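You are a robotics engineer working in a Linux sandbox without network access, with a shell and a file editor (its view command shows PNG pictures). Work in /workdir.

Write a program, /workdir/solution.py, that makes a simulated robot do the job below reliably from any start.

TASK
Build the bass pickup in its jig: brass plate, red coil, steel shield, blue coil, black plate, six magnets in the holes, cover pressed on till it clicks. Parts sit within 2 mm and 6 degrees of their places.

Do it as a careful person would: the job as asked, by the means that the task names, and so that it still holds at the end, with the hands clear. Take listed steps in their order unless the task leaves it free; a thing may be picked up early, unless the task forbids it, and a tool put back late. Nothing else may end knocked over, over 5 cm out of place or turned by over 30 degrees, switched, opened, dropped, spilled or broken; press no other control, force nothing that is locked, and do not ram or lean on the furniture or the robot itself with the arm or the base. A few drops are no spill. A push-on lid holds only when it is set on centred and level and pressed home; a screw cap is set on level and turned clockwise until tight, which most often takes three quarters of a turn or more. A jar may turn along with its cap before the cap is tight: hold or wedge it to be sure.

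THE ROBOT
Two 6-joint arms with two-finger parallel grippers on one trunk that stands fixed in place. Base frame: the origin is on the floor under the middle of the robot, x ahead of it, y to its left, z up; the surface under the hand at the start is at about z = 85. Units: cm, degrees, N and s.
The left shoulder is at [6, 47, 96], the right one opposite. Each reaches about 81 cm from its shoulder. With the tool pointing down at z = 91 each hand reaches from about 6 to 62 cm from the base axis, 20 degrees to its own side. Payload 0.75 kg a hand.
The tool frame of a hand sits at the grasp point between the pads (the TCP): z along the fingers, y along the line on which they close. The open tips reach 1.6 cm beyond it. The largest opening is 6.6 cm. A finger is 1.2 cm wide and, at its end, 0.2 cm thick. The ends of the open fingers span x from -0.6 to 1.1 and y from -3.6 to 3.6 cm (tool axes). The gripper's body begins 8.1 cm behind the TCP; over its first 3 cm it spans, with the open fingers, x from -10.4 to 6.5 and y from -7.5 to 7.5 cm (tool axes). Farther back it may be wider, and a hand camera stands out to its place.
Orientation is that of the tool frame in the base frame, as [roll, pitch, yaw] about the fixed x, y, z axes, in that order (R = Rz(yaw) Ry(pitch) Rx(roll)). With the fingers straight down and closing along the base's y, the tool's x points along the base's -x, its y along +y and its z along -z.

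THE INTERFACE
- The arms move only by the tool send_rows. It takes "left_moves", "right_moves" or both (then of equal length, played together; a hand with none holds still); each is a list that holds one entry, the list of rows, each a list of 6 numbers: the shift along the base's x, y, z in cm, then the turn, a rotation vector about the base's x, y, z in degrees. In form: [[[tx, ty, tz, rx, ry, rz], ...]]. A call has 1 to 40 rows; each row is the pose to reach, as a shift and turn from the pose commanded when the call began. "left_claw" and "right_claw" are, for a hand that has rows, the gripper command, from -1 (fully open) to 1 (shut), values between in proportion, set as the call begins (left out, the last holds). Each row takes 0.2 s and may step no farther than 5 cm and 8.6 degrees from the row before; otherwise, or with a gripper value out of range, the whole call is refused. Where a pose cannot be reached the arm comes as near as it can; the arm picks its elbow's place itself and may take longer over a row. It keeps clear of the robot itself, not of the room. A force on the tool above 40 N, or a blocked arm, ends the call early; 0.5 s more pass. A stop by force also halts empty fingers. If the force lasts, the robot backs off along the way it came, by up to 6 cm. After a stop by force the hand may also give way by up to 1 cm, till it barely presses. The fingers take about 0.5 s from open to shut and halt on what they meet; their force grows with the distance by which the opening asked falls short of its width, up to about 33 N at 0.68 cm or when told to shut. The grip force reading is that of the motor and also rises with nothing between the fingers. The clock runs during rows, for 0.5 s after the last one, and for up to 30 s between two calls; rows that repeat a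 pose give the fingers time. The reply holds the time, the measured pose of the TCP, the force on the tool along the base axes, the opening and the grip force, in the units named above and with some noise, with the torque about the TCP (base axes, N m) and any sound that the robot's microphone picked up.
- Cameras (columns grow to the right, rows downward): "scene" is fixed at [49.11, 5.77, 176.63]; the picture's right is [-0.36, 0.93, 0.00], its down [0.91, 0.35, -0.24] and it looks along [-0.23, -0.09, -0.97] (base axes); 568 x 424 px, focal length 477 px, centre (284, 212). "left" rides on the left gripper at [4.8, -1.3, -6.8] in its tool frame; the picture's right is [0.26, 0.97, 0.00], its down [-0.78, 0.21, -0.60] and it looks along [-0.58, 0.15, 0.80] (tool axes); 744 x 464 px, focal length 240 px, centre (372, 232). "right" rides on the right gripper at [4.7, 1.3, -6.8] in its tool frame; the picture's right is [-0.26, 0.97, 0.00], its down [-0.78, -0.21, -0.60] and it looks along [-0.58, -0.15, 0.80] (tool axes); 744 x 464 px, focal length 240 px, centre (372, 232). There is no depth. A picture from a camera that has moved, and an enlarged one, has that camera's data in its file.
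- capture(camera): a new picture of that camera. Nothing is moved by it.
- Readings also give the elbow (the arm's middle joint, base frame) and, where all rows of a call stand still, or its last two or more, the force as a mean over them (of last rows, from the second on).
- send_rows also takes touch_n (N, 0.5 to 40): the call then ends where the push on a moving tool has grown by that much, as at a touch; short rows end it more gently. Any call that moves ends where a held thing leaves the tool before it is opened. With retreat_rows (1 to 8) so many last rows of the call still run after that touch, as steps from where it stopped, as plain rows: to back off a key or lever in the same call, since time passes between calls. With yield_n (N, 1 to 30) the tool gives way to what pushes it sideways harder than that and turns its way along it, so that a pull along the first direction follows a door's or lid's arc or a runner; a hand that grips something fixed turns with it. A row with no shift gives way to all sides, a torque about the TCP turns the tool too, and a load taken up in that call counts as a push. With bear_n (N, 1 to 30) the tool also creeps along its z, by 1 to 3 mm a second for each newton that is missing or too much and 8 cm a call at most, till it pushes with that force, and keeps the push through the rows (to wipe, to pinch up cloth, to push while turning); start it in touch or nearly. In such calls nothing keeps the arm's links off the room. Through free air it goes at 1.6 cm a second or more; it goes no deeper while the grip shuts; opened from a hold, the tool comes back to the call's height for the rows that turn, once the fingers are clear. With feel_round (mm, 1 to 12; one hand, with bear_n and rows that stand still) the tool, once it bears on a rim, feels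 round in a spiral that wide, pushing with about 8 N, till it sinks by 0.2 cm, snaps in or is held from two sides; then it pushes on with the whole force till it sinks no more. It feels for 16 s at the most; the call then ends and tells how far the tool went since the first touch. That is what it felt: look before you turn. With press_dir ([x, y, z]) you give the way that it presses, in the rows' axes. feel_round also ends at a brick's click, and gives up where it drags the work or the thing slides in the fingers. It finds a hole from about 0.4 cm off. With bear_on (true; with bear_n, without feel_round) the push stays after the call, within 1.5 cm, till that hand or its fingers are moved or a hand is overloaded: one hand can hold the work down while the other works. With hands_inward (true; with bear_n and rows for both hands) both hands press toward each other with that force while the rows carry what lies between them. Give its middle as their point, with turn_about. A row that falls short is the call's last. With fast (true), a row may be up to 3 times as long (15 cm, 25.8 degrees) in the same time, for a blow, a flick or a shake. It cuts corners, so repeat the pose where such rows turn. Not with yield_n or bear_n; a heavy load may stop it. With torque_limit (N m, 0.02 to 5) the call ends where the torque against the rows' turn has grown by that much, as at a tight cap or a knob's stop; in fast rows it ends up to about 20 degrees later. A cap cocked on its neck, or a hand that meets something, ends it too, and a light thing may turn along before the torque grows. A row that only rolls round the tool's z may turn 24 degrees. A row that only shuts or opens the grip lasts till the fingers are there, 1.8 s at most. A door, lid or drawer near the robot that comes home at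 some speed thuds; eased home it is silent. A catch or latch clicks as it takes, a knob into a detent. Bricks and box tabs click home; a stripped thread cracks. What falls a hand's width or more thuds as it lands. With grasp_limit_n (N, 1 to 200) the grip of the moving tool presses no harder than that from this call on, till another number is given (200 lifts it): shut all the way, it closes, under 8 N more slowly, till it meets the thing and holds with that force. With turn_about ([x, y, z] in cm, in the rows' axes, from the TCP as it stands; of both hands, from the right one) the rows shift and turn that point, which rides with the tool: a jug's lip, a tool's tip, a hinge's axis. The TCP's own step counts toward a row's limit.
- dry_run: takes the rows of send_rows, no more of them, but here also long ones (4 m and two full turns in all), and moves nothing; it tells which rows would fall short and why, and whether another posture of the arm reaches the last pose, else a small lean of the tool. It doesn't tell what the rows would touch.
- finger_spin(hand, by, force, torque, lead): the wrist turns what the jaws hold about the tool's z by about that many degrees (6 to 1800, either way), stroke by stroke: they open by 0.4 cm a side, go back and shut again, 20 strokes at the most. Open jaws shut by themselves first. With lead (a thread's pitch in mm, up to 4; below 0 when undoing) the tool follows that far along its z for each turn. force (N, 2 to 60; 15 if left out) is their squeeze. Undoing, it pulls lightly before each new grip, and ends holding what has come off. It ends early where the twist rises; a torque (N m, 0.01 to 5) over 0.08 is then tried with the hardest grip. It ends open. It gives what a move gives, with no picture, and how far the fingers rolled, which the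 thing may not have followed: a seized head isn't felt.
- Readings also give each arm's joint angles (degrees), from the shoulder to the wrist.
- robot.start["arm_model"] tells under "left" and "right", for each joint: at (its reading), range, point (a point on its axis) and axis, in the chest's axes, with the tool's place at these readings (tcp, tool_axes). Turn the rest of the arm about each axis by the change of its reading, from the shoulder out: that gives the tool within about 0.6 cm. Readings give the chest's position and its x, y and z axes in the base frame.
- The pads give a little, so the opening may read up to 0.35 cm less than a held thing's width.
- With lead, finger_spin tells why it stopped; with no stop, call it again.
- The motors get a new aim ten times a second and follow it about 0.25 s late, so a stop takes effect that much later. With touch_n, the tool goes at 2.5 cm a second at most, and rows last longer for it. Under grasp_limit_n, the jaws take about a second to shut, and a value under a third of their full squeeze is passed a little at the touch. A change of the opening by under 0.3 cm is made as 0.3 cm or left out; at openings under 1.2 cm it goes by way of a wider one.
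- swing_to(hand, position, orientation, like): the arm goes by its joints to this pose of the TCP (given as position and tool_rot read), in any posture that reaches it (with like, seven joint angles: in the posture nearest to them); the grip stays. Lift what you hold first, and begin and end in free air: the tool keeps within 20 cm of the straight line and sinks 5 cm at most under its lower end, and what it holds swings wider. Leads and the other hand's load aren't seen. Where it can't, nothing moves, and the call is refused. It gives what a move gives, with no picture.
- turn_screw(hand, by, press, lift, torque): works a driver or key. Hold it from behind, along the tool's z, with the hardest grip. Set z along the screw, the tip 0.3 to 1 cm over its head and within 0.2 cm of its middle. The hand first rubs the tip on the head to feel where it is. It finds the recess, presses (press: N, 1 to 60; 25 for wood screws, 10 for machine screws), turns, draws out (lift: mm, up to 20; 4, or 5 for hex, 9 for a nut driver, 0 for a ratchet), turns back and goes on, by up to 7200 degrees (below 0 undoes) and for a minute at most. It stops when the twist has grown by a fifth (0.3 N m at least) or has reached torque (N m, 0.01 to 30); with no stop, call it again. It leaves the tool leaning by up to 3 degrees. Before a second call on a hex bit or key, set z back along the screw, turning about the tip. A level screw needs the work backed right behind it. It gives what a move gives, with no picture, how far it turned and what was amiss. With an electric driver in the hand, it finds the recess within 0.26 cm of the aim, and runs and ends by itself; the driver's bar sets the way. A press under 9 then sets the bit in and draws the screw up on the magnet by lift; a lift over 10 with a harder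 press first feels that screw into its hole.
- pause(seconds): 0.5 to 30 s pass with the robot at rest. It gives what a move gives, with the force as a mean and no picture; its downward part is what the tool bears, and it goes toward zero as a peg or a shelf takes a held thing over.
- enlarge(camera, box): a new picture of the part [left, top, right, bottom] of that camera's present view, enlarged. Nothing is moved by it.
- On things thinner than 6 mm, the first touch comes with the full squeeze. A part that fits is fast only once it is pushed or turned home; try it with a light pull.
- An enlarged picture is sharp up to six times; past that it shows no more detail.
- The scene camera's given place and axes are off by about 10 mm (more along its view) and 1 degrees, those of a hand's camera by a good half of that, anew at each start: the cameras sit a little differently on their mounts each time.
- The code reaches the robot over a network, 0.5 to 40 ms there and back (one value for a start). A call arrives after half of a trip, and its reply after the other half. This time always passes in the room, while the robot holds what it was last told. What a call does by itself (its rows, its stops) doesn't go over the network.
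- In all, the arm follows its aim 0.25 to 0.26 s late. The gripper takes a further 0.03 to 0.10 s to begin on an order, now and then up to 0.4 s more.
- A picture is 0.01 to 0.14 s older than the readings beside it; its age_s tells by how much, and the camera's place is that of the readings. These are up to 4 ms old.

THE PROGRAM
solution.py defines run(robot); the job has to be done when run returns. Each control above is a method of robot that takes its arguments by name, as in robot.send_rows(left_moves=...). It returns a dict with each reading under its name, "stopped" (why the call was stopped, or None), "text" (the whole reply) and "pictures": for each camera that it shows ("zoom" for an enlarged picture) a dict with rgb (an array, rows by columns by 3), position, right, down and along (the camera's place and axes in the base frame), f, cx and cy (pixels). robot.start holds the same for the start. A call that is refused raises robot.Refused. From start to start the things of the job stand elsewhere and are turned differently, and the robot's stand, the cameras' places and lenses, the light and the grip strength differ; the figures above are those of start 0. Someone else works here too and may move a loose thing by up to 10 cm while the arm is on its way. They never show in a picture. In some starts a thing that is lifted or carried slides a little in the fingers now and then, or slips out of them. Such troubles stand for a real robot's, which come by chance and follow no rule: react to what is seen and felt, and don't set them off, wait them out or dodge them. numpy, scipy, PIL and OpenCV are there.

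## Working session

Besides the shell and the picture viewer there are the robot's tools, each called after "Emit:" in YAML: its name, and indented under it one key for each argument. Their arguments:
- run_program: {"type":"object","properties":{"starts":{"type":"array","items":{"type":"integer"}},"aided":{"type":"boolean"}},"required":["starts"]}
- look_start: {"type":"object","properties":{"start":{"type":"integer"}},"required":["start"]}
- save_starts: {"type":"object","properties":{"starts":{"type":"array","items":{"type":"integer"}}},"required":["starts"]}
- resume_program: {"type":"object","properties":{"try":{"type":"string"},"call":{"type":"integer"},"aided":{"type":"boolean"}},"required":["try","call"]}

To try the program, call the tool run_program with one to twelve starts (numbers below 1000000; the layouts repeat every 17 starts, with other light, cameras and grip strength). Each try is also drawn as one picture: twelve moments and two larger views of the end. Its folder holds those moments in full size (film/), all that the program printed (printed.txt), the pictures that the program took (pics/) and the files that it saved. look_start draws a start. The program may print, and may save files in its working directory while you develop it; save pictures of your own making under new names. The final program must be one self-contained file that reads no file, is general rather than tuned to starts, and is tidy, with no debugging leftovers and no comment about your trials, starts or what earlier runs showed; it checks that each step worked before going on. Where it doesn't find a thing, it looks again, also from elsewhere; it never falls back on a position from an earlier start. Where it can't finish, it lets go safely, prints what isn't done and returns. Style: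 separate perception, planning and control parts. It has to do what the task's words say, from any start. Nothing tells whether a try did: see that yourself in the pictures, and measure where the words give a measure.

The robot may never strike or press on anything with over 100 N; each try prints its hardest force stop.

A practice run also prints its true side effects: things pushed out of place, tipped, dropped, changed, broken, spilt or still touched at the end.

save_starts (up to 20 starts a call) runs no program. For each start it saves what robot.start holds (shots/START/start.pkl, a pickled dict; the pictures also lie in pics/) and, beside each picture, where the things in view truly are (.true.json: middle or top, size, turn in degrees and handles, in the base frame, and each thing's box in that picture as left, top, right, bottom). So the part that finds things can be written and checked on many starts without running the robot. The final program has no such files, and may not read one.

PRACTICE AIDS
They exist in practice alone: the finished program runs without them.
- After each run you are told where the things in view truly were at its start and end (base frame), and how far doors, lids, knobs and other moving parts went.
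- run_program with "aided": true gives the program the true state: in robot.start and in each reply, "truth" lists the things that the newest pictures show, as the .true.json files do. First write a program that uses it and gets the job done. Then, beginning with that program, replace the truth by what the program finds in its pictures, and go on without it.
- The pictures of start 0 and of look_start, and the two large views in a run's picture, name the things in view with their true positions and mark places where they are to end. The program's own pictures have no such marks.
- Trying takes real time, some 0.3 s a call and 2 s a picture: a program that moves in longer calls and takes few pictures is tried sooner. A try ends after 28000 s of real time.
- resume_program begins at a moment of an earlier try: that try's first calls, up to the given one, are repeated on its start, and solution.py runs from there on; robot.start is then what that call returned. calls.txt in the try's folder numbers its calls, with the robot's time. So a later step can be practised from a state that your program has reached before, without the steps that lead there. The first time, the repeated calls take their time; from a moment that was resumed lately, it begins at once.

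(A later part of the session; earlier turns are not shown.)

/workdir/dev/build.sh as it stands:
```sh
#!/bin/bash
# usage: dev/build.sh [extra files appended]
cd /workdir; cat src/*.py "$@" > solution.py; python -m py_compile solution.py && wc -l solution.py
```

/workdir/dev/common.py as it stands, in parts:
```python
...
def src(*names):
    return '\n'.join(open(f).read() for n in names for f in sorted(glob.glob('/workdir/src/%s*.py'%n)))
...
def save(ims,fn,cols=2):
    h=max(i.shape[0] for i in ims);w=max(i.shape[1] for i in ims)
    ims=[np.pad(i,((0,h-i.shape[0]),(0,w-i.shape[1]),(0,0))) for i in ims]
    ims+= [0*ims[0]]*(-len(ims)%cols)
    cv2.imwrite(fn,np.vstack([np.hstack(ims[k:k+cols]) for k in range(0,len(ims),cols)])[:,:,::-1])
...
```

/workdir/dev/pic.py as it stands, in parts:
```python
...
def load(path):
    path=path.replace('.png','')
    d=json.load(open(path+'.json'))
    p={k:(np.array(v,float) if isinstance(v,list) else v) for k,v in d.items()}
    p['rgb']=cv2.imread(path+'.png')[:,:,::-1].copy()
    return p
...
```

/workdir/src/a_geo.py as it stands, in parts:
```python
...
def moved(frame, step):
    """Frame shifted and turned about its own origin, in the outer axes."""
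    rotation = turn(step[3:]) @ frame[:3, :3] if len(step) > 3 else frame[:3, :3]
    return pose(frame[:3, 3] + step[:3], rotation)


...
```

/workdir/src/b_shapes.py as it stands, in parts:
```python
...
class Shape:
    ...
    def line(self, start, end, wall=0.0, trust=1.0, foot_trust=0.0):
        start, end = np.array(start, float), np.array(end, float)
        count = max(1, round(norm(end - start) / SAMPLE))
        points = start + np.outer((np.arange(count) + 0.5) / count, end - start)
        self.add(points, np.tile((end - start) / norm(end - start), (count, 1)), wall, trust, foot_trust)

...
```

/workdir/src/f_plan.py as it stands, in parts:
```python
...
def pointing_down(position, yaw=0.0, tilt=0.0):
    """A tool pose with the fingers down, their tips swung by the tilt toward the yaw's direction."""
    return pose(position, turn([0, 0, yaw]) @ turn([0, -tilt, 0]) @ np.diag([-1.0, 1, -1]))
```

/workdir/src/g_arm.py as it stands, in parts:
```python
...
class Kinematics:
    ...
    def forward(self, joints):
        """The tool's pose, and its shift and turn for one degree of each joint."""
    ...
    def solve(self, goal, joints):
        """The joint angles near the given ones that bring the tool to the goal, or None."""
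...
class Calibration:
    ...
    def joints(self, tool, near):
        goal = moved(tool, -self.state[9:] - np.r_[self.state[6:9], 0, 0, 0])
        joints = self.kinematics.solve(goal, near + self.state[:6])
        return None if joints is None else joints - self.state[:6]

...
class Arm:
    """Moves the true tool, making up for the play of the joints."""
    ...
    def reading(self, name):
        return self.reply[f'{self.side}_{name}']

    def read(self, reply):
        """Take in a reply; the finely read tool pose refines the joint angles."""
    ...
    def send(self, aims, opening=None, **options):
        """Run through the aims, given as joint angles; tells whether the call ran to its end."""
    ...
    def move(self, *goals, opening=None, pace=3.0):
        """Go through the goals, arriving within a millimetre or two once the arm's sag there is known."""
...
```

```bash
cd /workdir && cat runs/009*/printed.txt
```

```text
move far [-1.04  0.41 -1.87 -1.77  1.93  0.57] [ 0.14  0.00 -0.42  0.08  0.10 -0.12] [-9.0, -12.8, -5.8]
move down [ 0.01 -0.04  0.05 -0.02  0.08  0.03] [-0.14 -0.00  0.42  0.01 -0.10 -0.12] [1.9, 3.8, 2.8]
move small [ 0.05 -0.02  0.19  0.13 -0.17 -0.06] [-0.14  0.19  0.42  0.08 -0.10 -0.12] [1.2, 3.6, 3.5]
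move small [-0.02 -0.01 -0.17 -0.13  0.13  0.02] [ 0.14  0.00 -0.42 -0.08  0.10  0.12] [-2.0, -4.0, -1.8]
  slide lat [ 0.04  0.10  0.04] err [-0.00  0.10  0.06] rot [ 0.50 -0.21 -0.05] [ 0.12  0.52 -0.41] [-3.5, -6.8, -0.1] None
  slide lat [ 0.00 -0.10 -0.06] err [-0.05  0.02 -0.08] rot [-0.15  0.07  0.14] [-0.14 -0.45  0.23] [7.2, 14.2, 2.3] None
  slide lat [-0.15 -0.01  0.09] err [ 0.04 -0.09 -0.11] rot [-0.29  0.35 -0.14] [ 0.14 -0.19 -0.42] [-5.1, -9.1, -6.1] None
  slide lat [-0.04  0.09  0.11] err [-0.02  0.02  0.08] rot [ 0.10 -0.05  0.03] [ 0.12 -0.08 -0.31] [-6.1, -9.7, -6.3] None
  slide lat [ 0.11 -0.06 -0.09] err [-0.10 -0.03 -0.03] rot [-0.13  0.00  0.15] [-0.14 -0.56  0.39] [10.2, 14.6, 2.1] None
  slide lat [ 0.10  0.03  0.03] err [ 0.11 -0.02  0.04] rot [ 0.29 -0.23  0.04] [-0.03  0.49 -0.39] [-1.2, -1.2, 1.7] None
  slide enter [-0.11  0.02 -0.74] err [-0.02 -0.14 -0.13] rot [-0.06  0.02 -0.39] [ 0.14  0.03  0.15] [8.3, 10.9, 3.8] None
  slide down [ 0.02  0.14 -1.87] err [-0.08  0.02 -0.08] rot [ 1.04 -0.66  0.01] [ 0.09  1.00  0.36] [2.9, 2.9, 6.9] None
  slide down [ 0.08 -0.02 -0.12] err [-0.11  0.00 -0.07] rot [-0.01  0.03  0.22] [-0.14  1.05  0.27] [3.1, 3.1, 5.9] None
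  slide up [ 0.11 -0.00  2.07] err [ 0.04  0.06 -0.09] rot [-1.17  0.81  0.29] [-0.14 -0.14 -0.42] [-7.5, -9.8, -5.9] None
move up [ 0.10  0.05  0.45  0.17 -0.25 -0.22] [-0.14 -0.00 -0.42 -0.08  0.10  0.12] [-11.1, -14.8, -8.2]
move far [-0.15  0.27  0.17  0.72 -1.54  0.58] [-0.14  0.00 -0.42 -0.08  0.10  0.12] [2.6, 4.4, 2.6]
move down [ 0.01 -0.18 -0.39 -0.38  0.26  0.16] [-0.14  0.00  0.42  0.08 -0.10  0.12] [5.0, 6.8, 3.3]
move small [ 0.07 -0.04 -0.07 -0.03 -0.08  0.03] [-0.08 -0.00  0.42 -0.08 -0.10 -0.10] [8.8, 11.0, 4.3]
move small [-0.00  0.01  0.28  0.18 -0.06 -0.14] [ 0.14  0.00 -0.42  0.08  0.10  0.12] [-3.8, -4.8, -2.3]
  slide lat [ 0.04  0.00  0.07] err [-0.02  0.01 -0.05] rot [-0.01 -0.01  0.09] [-0.14 -0.05 -0.42] [-2.6, -2.6, -1.6] None
  slide lat [ 0.02 -0.01  0.05] err [ 0.01 -0.02 -0.05] rot [-0.00  0.05  0.10] [-0.10 -0.03 -0.42] [-5.5, -6.0, -3.7] None
  slide lat [-0.13 -0.00 -0.08] err [ 0.07 -0.02  0.05] rot [-0.13  0.10 -0.03] [ 0.14 -1.02  0.42] [9.6, 10.1, -0.2] None
  slide lat [-0.07  0.02 -0.05] err [-0.01 -0.01  0.01] rot [-0.05  0.03  0.04] [ 0.13 -1.02  0.33] [13.7, 15.3, 0.7] None
  slide lat [ 0.17  0.04  0.02] err [-0.14  0.03 -0.01] rot [ 0.19 -0.13  0.08] [-0.14 -0.54  0.36] [9.4, 14.5, 4.6] None
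  slide lat [ 0.14 -0.03  0.01] err [-0.05 -0.02 -0.13] rot [ 0.08 -0.05 -0.04] [-0.14 -0.42  0.22] [10.3, 13.5, 4.7] None
  slide enter [ 0.05  0.02 -0.57] err [ 0.05 -0.01  0.09] rot [ 0.38 -0.17  0.17] [-0.05 -0.13  0.42] [7.5, 10.7, 6.0] None
  slide down [-0.05  0.01 -2.09] err [ 0.05 -0.09 -0.28] rot [ 0.62 -0.52 -0.31] [ 0.14  0.71  0.40] [3.3, 2.5, 6.9] None
  slide down [-0.05  0.09  0.08] err [-0.04 -0.04 -0.39] rot [-0.37  0.21  0.07] [ 0.14  0.90 -0.42] [-12.6, -17.9, -3.6] None
  slide up [ 0.04  0.04  2.39] err [ 0.01  0.04  0.02] rot [-0.96  0.65 -0.19] [ 0.07 -0.38 -0.20] [-7.3, -9.7, -6.9] None
move up [ 0.06  0.14  0.40  0.31 -0.21  0.05] [ 0.04 -0.00 -0.42  0.08  0.10 -0.12] [-9.6, -11.9, -5.4]
move far [-0.05 -0.11  0.54  0.22  0.76 -0.28] [-0.14 -0.00  0.42  0.08  0.10 -0.12] [2.7, 5.2, 4.9]
move down [-0.09 -0.00 -0.56 -0.48  0.58  0.07] [ 0.14  0.00  0.42 -0.08 -0.10  0.12] [7.9, 7.7, 2.7]
move small [-0.01  0.07  0.51  0.44 -0.41 -0.02] [-0.14 -0.00  0.42 -0.07 -0.10 -0.12] [4.6, 6.2, 4.6]
move small [ 0.08 -0.00 -0.27 -0.37  0.08  0.30] [ 0.13  0.00 -0.42  0.08  0.10  0.12] [-6.7, -7.1, -6.1]
  slide lat [-0.09 -0.03  0.00] err [-0.02  0.00  0.12] rot [-0.21  0.19  0.10] [ 0.11 -0.24 -0.36] [-4.5, -6.4, -6.3] None
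  slide lat [ 0.02 -0.00 -0.12] err [-0.04 -0.03  0.09] rot [-0.07  0.06 -0.00] [-0.14 -0.81  0.42] [9.6, 11.7, 1.9] None
  slide lat [ 0.10  0.21  0.03] err [ 0.02  0.01 -0.05] rot [ 0.50 -0.47 -0.00] [ 0.13  0.63 -0.42] [-4.8, -8.2, -0.5] None
  slide lat [-0.02 -0.01  0.05] err [ 0.03  0.04 -0.03] rot [ 0.05 -0.04  0.01] [ 0.13  0.53 -0.42] [-8.0, -10.4, -4.2] None
  slide lat [-0.32 -0.42 -0.11] err [-0.00  0.04  0.32] rot [-0.62  0.57 -0.02] [-0.14 -1.19  0.40] [9.3, 11.3, -0.8] None
  slide lat [ 0.00 -0.04 -0.32] err [-0.01 -0.06  0.14] rot [ 0.04 -0.03  0.01] [-0.09 -0.75  0.42] [9.3, 10.3, 2.4] None
  slide enter [ 0.01  0.06 -0.84] err [-0.03 -0.13 -0.13] rot [ 0.48 -0.46 -0.01] [ 0.14  0.10  0.07] [8.4, 7.4, 3.6] None
  slide down [ 0.03  0.13 -1.87] err [-0.07 -0.08 -0.21] rot [ 0.71 -0.59 -0.01] [ 0.14  0.97  0.11] [2.9, 3.0, 6.7] None
  slide down [ 0.07  0.08  0.01] err [-0.01  0.01 -0.27] rot [-0.36  0.29  0.02] [ 0.03  0.85 -0.42] [-10.7, -11.6, -2.7] None
  slide up [ 0.01 -0.01  2.27] err [ 0.02  0.01  0.17] rot [-1.40  1.28 -0.03] [-0.12 -1.06 -0.38] [-1.5, 0.3, -9.1] None
move up [ 0.18  0.05  0.37  0.48 -0.47 -0.39] [-0.02 -0.00 -0.42  0.08  0.10 -0.12] [-6.1, -4.9, -5.2]
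move far [-0.37 -0.04 -1.05  1.30  1.52  0.32] [ 0.14  0.00 -0.42 -0.08  0.10 -0.12] [-3.3, 5.3, -1.8]
move down [-0.12  0.17 -0.33  0.35  0.16 -0.39] [-0.14 -0.00  0.42 -0.08 -0.10 -0.12] [8.3, -13.6, 6.1]
move small [-0.15  0.08 -0.13  0.46  0.28 -0.20] [-0.14 -0.11  0.36  0.08 -0.10  0.12] [-4.7, 4.9, -1.8]
move small [ 0.17 -0.17  0.44 -0.80 -0.42  0.14] [ 0.14  0.28 -0.04 -0.08  0.10 -0.12] [-1.9, 3.3, -1.0]
  slide lat [-0.05  0.03  0.03] err [ 0.08 -0.08  0.03] rot [-0.12 -0.04 -0.04] [ 0.14  0.49 -0.32] [-11.1, 15.4, -5.7] None
  slide lat [-0.08  0.08 -0.03] err [ 0.08 -0.08  0.03] rot [-0.00 -0.02 -0.05] [ 0.14 -0.51  0.42] [7.9, -13.0, 0.5] None
  slide lat [ 0.22 -0.08 -0.10] err [-0.09  0.09 -0.01] rot [-0.18 -0.14 -0.23] [-0.14  0.26  0.34] [-4.5, 6.0, -2.4] None
  slide lat [ 0.09 -0.09  0.01] err [ 0.06 -0.10 -0.04] rot [-0.08 -0.06  0.06] [-0.14  0.75 -0.01] [-12.9, 20.5, -6.4] None
  slide lat [-0.07  0.31  0.17] err [ 0.12 -0.10  0.35] rot [ 0.44  0.26  0.03] [-0.11  0.13  0.23] [-13.1, 15.8, -7.8] None
  slide lat [-0.12  0.10 -0.35] err [ 0.12 -0.10  0.35] rot [ 0.00  0.00 -0.00] [ 0.14 -0.39  0.42] [7.0, -8.7, 4.8] None
  slide enter [-0.12  0.10 -1.05] err [-0.07  0.05 -0.07] rot [ 0.22  0.20  0.02] [ 0.12 -0.50  0.21] [10.0, -13.4, 5.2] None
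  slide down [ 0.07 -0.05 -1.93] err [-0.08  0.07 -0.11] rot [-0.65 -0.46  0.01] [-0.14  0.32  0.16] [4.3, -8.6, 5.9] None
  slide down [ 0.08 -0.07 -0.09] err [-0.05  0.05 -0.28] rot [ 0.19  0.16  0.01] [-0.14  0.80 -0.42] [-9.3, 11.9, 0.8] None
  slide up [ 0.05 -0.05  2.28] err [ 0.03 -0.02 -0.12] rot [ 0.58  0.40 -0.04] [-0.13 -0.18 -0.42] [-10.2, 12.5, -6.5] None
move up [ 0.05 -0.17  0.38 -0.19 -0.32  0.22] [ 0.14 -0.00 -0.42  0.08  0.10  0.12] [-12.0, 18.3, -9.0]
move far [ 0.06  0.04 -0.14 -0.00 -1.63 -0.49] [-0.14  0.00 -0.42 -0.08  0.10  0.12] [-16.8, 22.2, -10.6]
move down [-0.09 -0.09 -0.84  0.64  0.69 -0.04] [-0.14  0.00  0.42  0.08 -0.10  0.12] [8.9, -11.2, 2.9]
move small [ 0.00  0.12  0.31 -0.19 -0.09  0.03] [ 0.14 -0.00  0.42 -0.08 -0.10  0.12] [12.4, -14.5, 6.4]
move small [-0.10  0.04 -0.37  0.19  0.12  0.13] [-0.14  0.07  0.42  0.08  0.10 -0.12] [8.2, -10.5, 2.2]
  slide lat [-0.06 -0.20  0.02] err [ 0.02 -0.00  0.25] rot [-0.24 -0.18 -0.14] [ 0.14  1.05 -0.42] [-18.2, 23.8, -7.9] None
  slide lat [-0.02  0.00 -0.25] err [-0.01 -0.04  0.25] rot [-0.03 -0.02  0.07] [ 0.10  0.36  0.42] [2.5, -2.3, 2.7] None
  slide lat [ 0.09  0.09 -0.35] err [-0.06 -0.11  0.08] rot [-0.05 -0.05 -0.06] [-0.14  0.25  0.42] [8.7, -12.7, 6.7] None
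  slide lat [ 0.06  0.11 -0.08] err [-0.01  0.03 -0.09] rot [ 0.18  0.10  0.12] [-0.14  0.13  0.25] [9.1, -12.3, 6.3] None
  slide lat [-0.01  0.00  0.16] err [ 0.09 -0.08  0.03] rot [-0.21 -0.19  0.03] [ 0.14  0.70 -0.35] [-20.8, 25.8, -5.7] None
  slide lat [-0.09  0.08 -0.03] err [ 0.01  0.01 -0.09] rot [ 0.26  0.19 -0.01] [ 0.14 -0.37  0.21] [12.4, -13.6, 3.7] None
  slide enter [-0.01 -0.01 -0.61] err [-0.13  0.16 -0.15] rot [ 0.40  0.39 -0.03] [ 0.14 -0.34  0.10] [15.6, -17.2, 5.6] None
  slide down [ 0.13 -0.16 -1.85] err [-0.04  0.04  0.10] rot [-0.42 -0.38 -0.27] [-0.14  0.09  0.42] [9.0, -12.3, 5.6] None
  slide down [ 0.04 -0.04 -0.30] err [ 0.00  0.02 -0.02] rot [-0.16 -0.07 -0.03] [-0.11  0.31  0.37] [8.1, -10.8, 5.8] None
  slide up [-0.00 -0.02  2.02] err [ 0.14 -0.03 -0.03] rot [-0.09 -0.15  0.62] [ 0.14  0.68 -0.36] [-19.5, 23.9, -6.0] None
move up [-0.24  0.37  0.11 -0.17  0.09  0.09] [-0.03 -0.00 -0.42  0.08  0.10 -0.12] [-15.7, 18.1, -11.0]
```

```bash
cd /workdir && cat > dev/exp10.py <<'E'
import pickle
def run(robot):
    L, R = Arm(robot,'left'), Arm(robot,'right')
    L.move(pointing_down([27,42,106]));R.move(pointing_down([27,-42,106]))
    OUT=[]
    def step(a,dq,tag):
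        T,J=a.kinematics.forward(a.aim);A=np.linalg.inv(J)[:,:3]
        aim=a.kinematics.solve(moved(T,np.linalg.solve(A[:3],dq)),a.aim);a.send([aim]*3)
        T,J=a.kinematics.forward(a.joints);f=np.array(a.reply.get(a.side+'_mean force') or a.reading('force'));m=a.reading('torque')+np.cross(-T[:3,2]*.2,f)
        OUT.append(dict(side=a.side,tag=tag,aim=a.aim.copy(),q=a.joints.copy(),tau=J.T@np.r_[f*.573,m],f=f,m=a.reading('torque'),T=T,J=J,t=a.reply['time'],keys=list(a.reply)))
    for a,p,yaw,tilt in ((R,[34,2,95],90,25),(L,[34,6,95],-90,0)):
        if a is L:R.move(pointing_down([27,-42,106]))
        p=np.array(p,float)
        a.move(pointing_down(p+[0,0,4],yaw,tilt));a.move(pointing_down(p+[0,0,1.5],yaw,tilt))
        step(a,[0,0,0],'0')
        for k in range(8):step(a,[0,0,.15],'e+')
        for k in range(16):step(a,[0,0,-.15],'e-')
        for k in range(16):step(a,[0,0,.15],'e+')
        for d in (1,-1,1):
            for k in range(8):step(a,[d*.07,0,0],'j')
        for d,n in ((1,8),(-1,18),(1,9)):
            for k in range(n):step(a,[0,d*.22,0],'s')
    pickle.dump(OUT,open('out.pkl','wb'))
E
dev/build.sh dev/exp10.py
```

```text
777 solution.py
```

Emit:
run_program:
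  starts: [3,8]

```text
start 3: the program ran to its end; ended at 250 s after 207 calls; force stops 0; side effects: none; picture: runs/010_start3/film.png
truly, at the start (base frame, cm): brass plate middle [47.4, 5.8, 87.7], turned 1.0 degrees; red coil middle [47.6, -7.0, 86.8], turned 1.0 degrees; steel shield middle [47.6, -13.2, 86.4], turned 1.0 degrees; blue coil middle [47.4, 12.2, 86.8], turned 1.0 degrees; black plate middle [47.5, -0.8, 86.4], turned 1.0 degrees; pole magnet middle [32.2, -9.9, 86.9], turned -81.0 degrees; pole magnet middle [32.8, -13.8, 86.9], turned -81.0 degrees; pole magnet middle [33.4, -17.8, 86.9], turned -81.0 degrees; pole magnet middle [36.0, -9.3, 86.9], turned -81.0 degrees; pole magnet middle [36.6, -13.3, 86.9], turned -81.0 degrees; pole magnet middle [37.2, -17.2, 86.9], turned -81.0 degrees; pickup cover middle [47.3, 18.8, 87.6], turned 1.0 degrees; magnet rack middle [34.7, -13.6, 85.7], turned -81.0 degrees; pickup parts rack middle [47.5, 2.6, 85.6], turned -89.0 degrees; sanding block middle [63.0, 4.0, 86.5], turned -10.0 degrees; felt buffing block middle [63.0, -8.0, 86.5], turned -78.0 degrees
truly, at the end (base frame, cm): brass plate middle [47.4, 5.8, 87.7], turned 1.0 degrees; red coil middle [47.6, -7.0, 86.8], turned 1.0 degrees; steel shield middle [47.6, -13.2, 86.4], turned 1.0 degrees; blue coil middle [47.4, 12.2, 86.8], turned 1.0 degrees; black plate middle [47.5, -0.8, 86.4], turned 1.0 degrees; pole magnet middle [32.2, -9.9, 86.9], turned -81.0 degrees; pole magnet middle [32.8, -13.8, 86.9], turned -81.0 degrees; pole magnet middle [33.4, -17.8, 86.9], turned -81.0 degrees; pole magnet middle [36.0, -9.3, 86.9], turned -81.0 degrees; pole magnet middle [36.6, -13.3, 86.9], turned -81.0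 degrees; pole magnet middle [37.2, -17.2, 86.9], turned -81.0 degrees; pickup cover middle [47.3, 18.8, 87.6], turned 1.0 degrees; pickup parts rack middle [47.5, 2.6, 85.6], turned -89.0 degrees; magnet rack middle [34.7, -13.6, 85.7], turned -81.0 degrees; sanding block middle [63.0, 4.0, 86.5], turned -10.0 degrees; felt buffing block middle [63.0, -8.0, 86.5], turned -78.0 degrees

start 8: the program ran to its end; ended at 245 s after 207 calls; force stops 0; side effects: none; picture: runs/010_start8/film.png
truly, at the start (base frame, cm): brass plate middle [47.4, 6.8, 87.7], turned 0.0 degrees; red coil middle [47.3, -6.0, 86.8], turned 0.0 degrees; steel shield middle [47.3, -12.2, 86.4], turned 0.0 degrees; blue coil middle [47.4, 13.2, 86.8], turned 0.0 degrees; black plate middle [47.3, 0.2, 86.4], turned 0.0 degrees; pole magnet middle [32.5, -3.9, 86.9], turned -94.0 degrees; pole magnet middle [32.2, -7.9, 86.9], turned -94.0 degrees; pole magnet middle [31.9, -11.9, 86.9], turned -94.0 degrees; pole magnet middle [36.3, -4.2, 86.9], turned -94.0 degrees; pole magnet middle [36.0, -8.2, 86.9], turned -94.0 degrees; pole magnet middle [35.7, -12.2, 86.9], turned -94.0 degrees; pickup cover middle [47.5, 19.8, 87.6], turned 0.0 degrees; magnet rack middle [34.1, -8.1, 85.7], turned -94.0 degrees; pickup parts rack middle [47.4, 3.6, 85.6], turned -90.0 degrees; sanding block middle [63.0, 4.0, 86.5], turned -10.0 degrees; felt buffing block middle [63.0, -8.0, 86.5], turned -78.0 degrees
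truly, at the end (base frame, cm): brass plate middle [47.4, 6.8, 87.7], turned 0.0 degrees; red coil middle [47.3, -6.0, 86.8], turned 0.0 degrees; steel shield middle [47.3, -12.2, 86.4], turned 0.0 degrees; blue coil middle [47.4, 13.2, 86.8], turned 0.0 degrees; black plate middle [47.3, 0.2, 86.4], turned 0.0 degrees; pole magnet middle [32.5, -3.9, 86.9], turned -94.0 degrees; pole magnet middle [32.2, -7.9, 86.9], turned -94.0 degrees; pole magnet middle [31.9, -11.9, 86.9], turned -94.0 degrees; pole magnet middle [36.3, -4.2, 86.9], turned -94.0 degrees; pole magnet middle [36.0, -8.2, 86.9], turned -94.0 degrees; pole magnet middle [35.7, -12.2, 86.9], turned -94.0 degrees; pickup cover middle [47.5, 19.8, 87.6], turned 0.0 degrees; pickup parts rack middle [47.4, 3.6, 85.6], turned -90.0 degrees; magnet rack middle [34.1, -8.1, 85.7], turned -94.0 degrees; sanding block middle [63.0, 4.0, 86.5], turned -10.0 degrees; felt buffing block middle [63.0, -8.0, 86.5], turned -78.0 degrees
```

```bash
cd /workdir && cat > dev/plot.py <<'E'
import numpy as np,cv2
def plot(series,title='',size=(500,330)):
    im=np.full((size[1],size[0],3),255,np.uint8);X=np.concatenate([s[0] for s in series]);Y=np.concatenate([s[1] for s in series])
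    x0,x1,y0,y1=X.min(),X.max()+1e-6,Y.min(),Y.max()+1e-6
    f=lambda x,y:(int(45+(x-x0)/(x1-x0)*(size[0]-55)),int(size[1]-25-(y-y0)/(y1-y0)*(size[1]-50)))
    for v in np.linspace(y0,y1,6):cv2.line(im,f(x0,v),f(x1,v),(225,225,225));cv2.putText(im,'%.2f'%v,(0,f(x0,v)[1]+3),0,.38,(0,0,0))
    for v in np.linspace(x0,x1,6):cv2.line(im,f(v,y0),f(v,y1),(225,225,225));cv2.putText(im,'%.2f'%v,(f(v,y0)[0]-22,size[1]-8),0,.38,(0,0,0))
    for (x,y),c in zip(series,[(200,0,0),(0,130,0),(0,0,220),(200,120,0),(150,0,150),(0,150,150)]):
        p=[f(a,b) for a,b in zip(x,y)]
        for a,b in zip(p,p[1:]):cv2.line(im,a,b,c,1,cv2.LINE_AA)
        for a in p:cv2.circle(im,a,2,c,-1)
    cv2.putText(im,title,(50,14),0,.5,(0,0,0));return im
E
cat > dev/an10.py <<'E'
exec(open('dev/common.py').read());exec(src('a'));exec(open('dev/plot.py').read())
D=[]
for f in sorted(glob.glob('runs/01[01]*/out.pkl')):
    O=pickle.load(open(f,'rb'))
    for s in('right','left'):D.append([o for o in O if o['side']==s])
print(D[0][0]['keys'])
ims=[]
A=lambda d,k:np.array([o[k] for o in d])
for j,sl in((2,slice(0,41)),(0,slice(40,65)),(1,slice(64,100))):
    ims.append(plot([((A(d,'aim')-A(d,'aim')[sl][0])[sl,j],(A(d,'q')-A(d,'q')[sl][0])[sl,j]) for d in D],'q vs aim j%d'%j))
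    ims.append(plot([(((A(d,'aim')-A(d,'q'))-(A(d,'aim')-A(d,'q'))[sl][0])[sl,j],A(d,'tau')[sl,j]) for d in D],'tau vs lead j%d'%j))
    ims.append(plot([((A(d,'aim')-A(d,'aim')[sl][0])[sl,4 if j else 5],(A(d,'q')-A(d,'q')[sl][0])[sl,4 if j else 5]) for d in D],'wrist q vs aim'))
save(ims,'dev/a.png',3)
E
python dev/an10.py
```

```text
['stopped', 'text', 'time', 'left_position', 'left_tool_rot', 'left_force', 'left_mean force', 'left_torque', 'left_opening', 'left_grasp_force', 'left_joint angles', 'left_elbow', 'right_position', 'right_tool_rot', 'right_force', 'right_mean force', 'right_torque', 'right_opening', 'right_grasp_force', 'right_joint angles', 'right_elbow', "right joints allow a turn about the tool's z of", 'chest position', 'chest axes', 'pictures']
```

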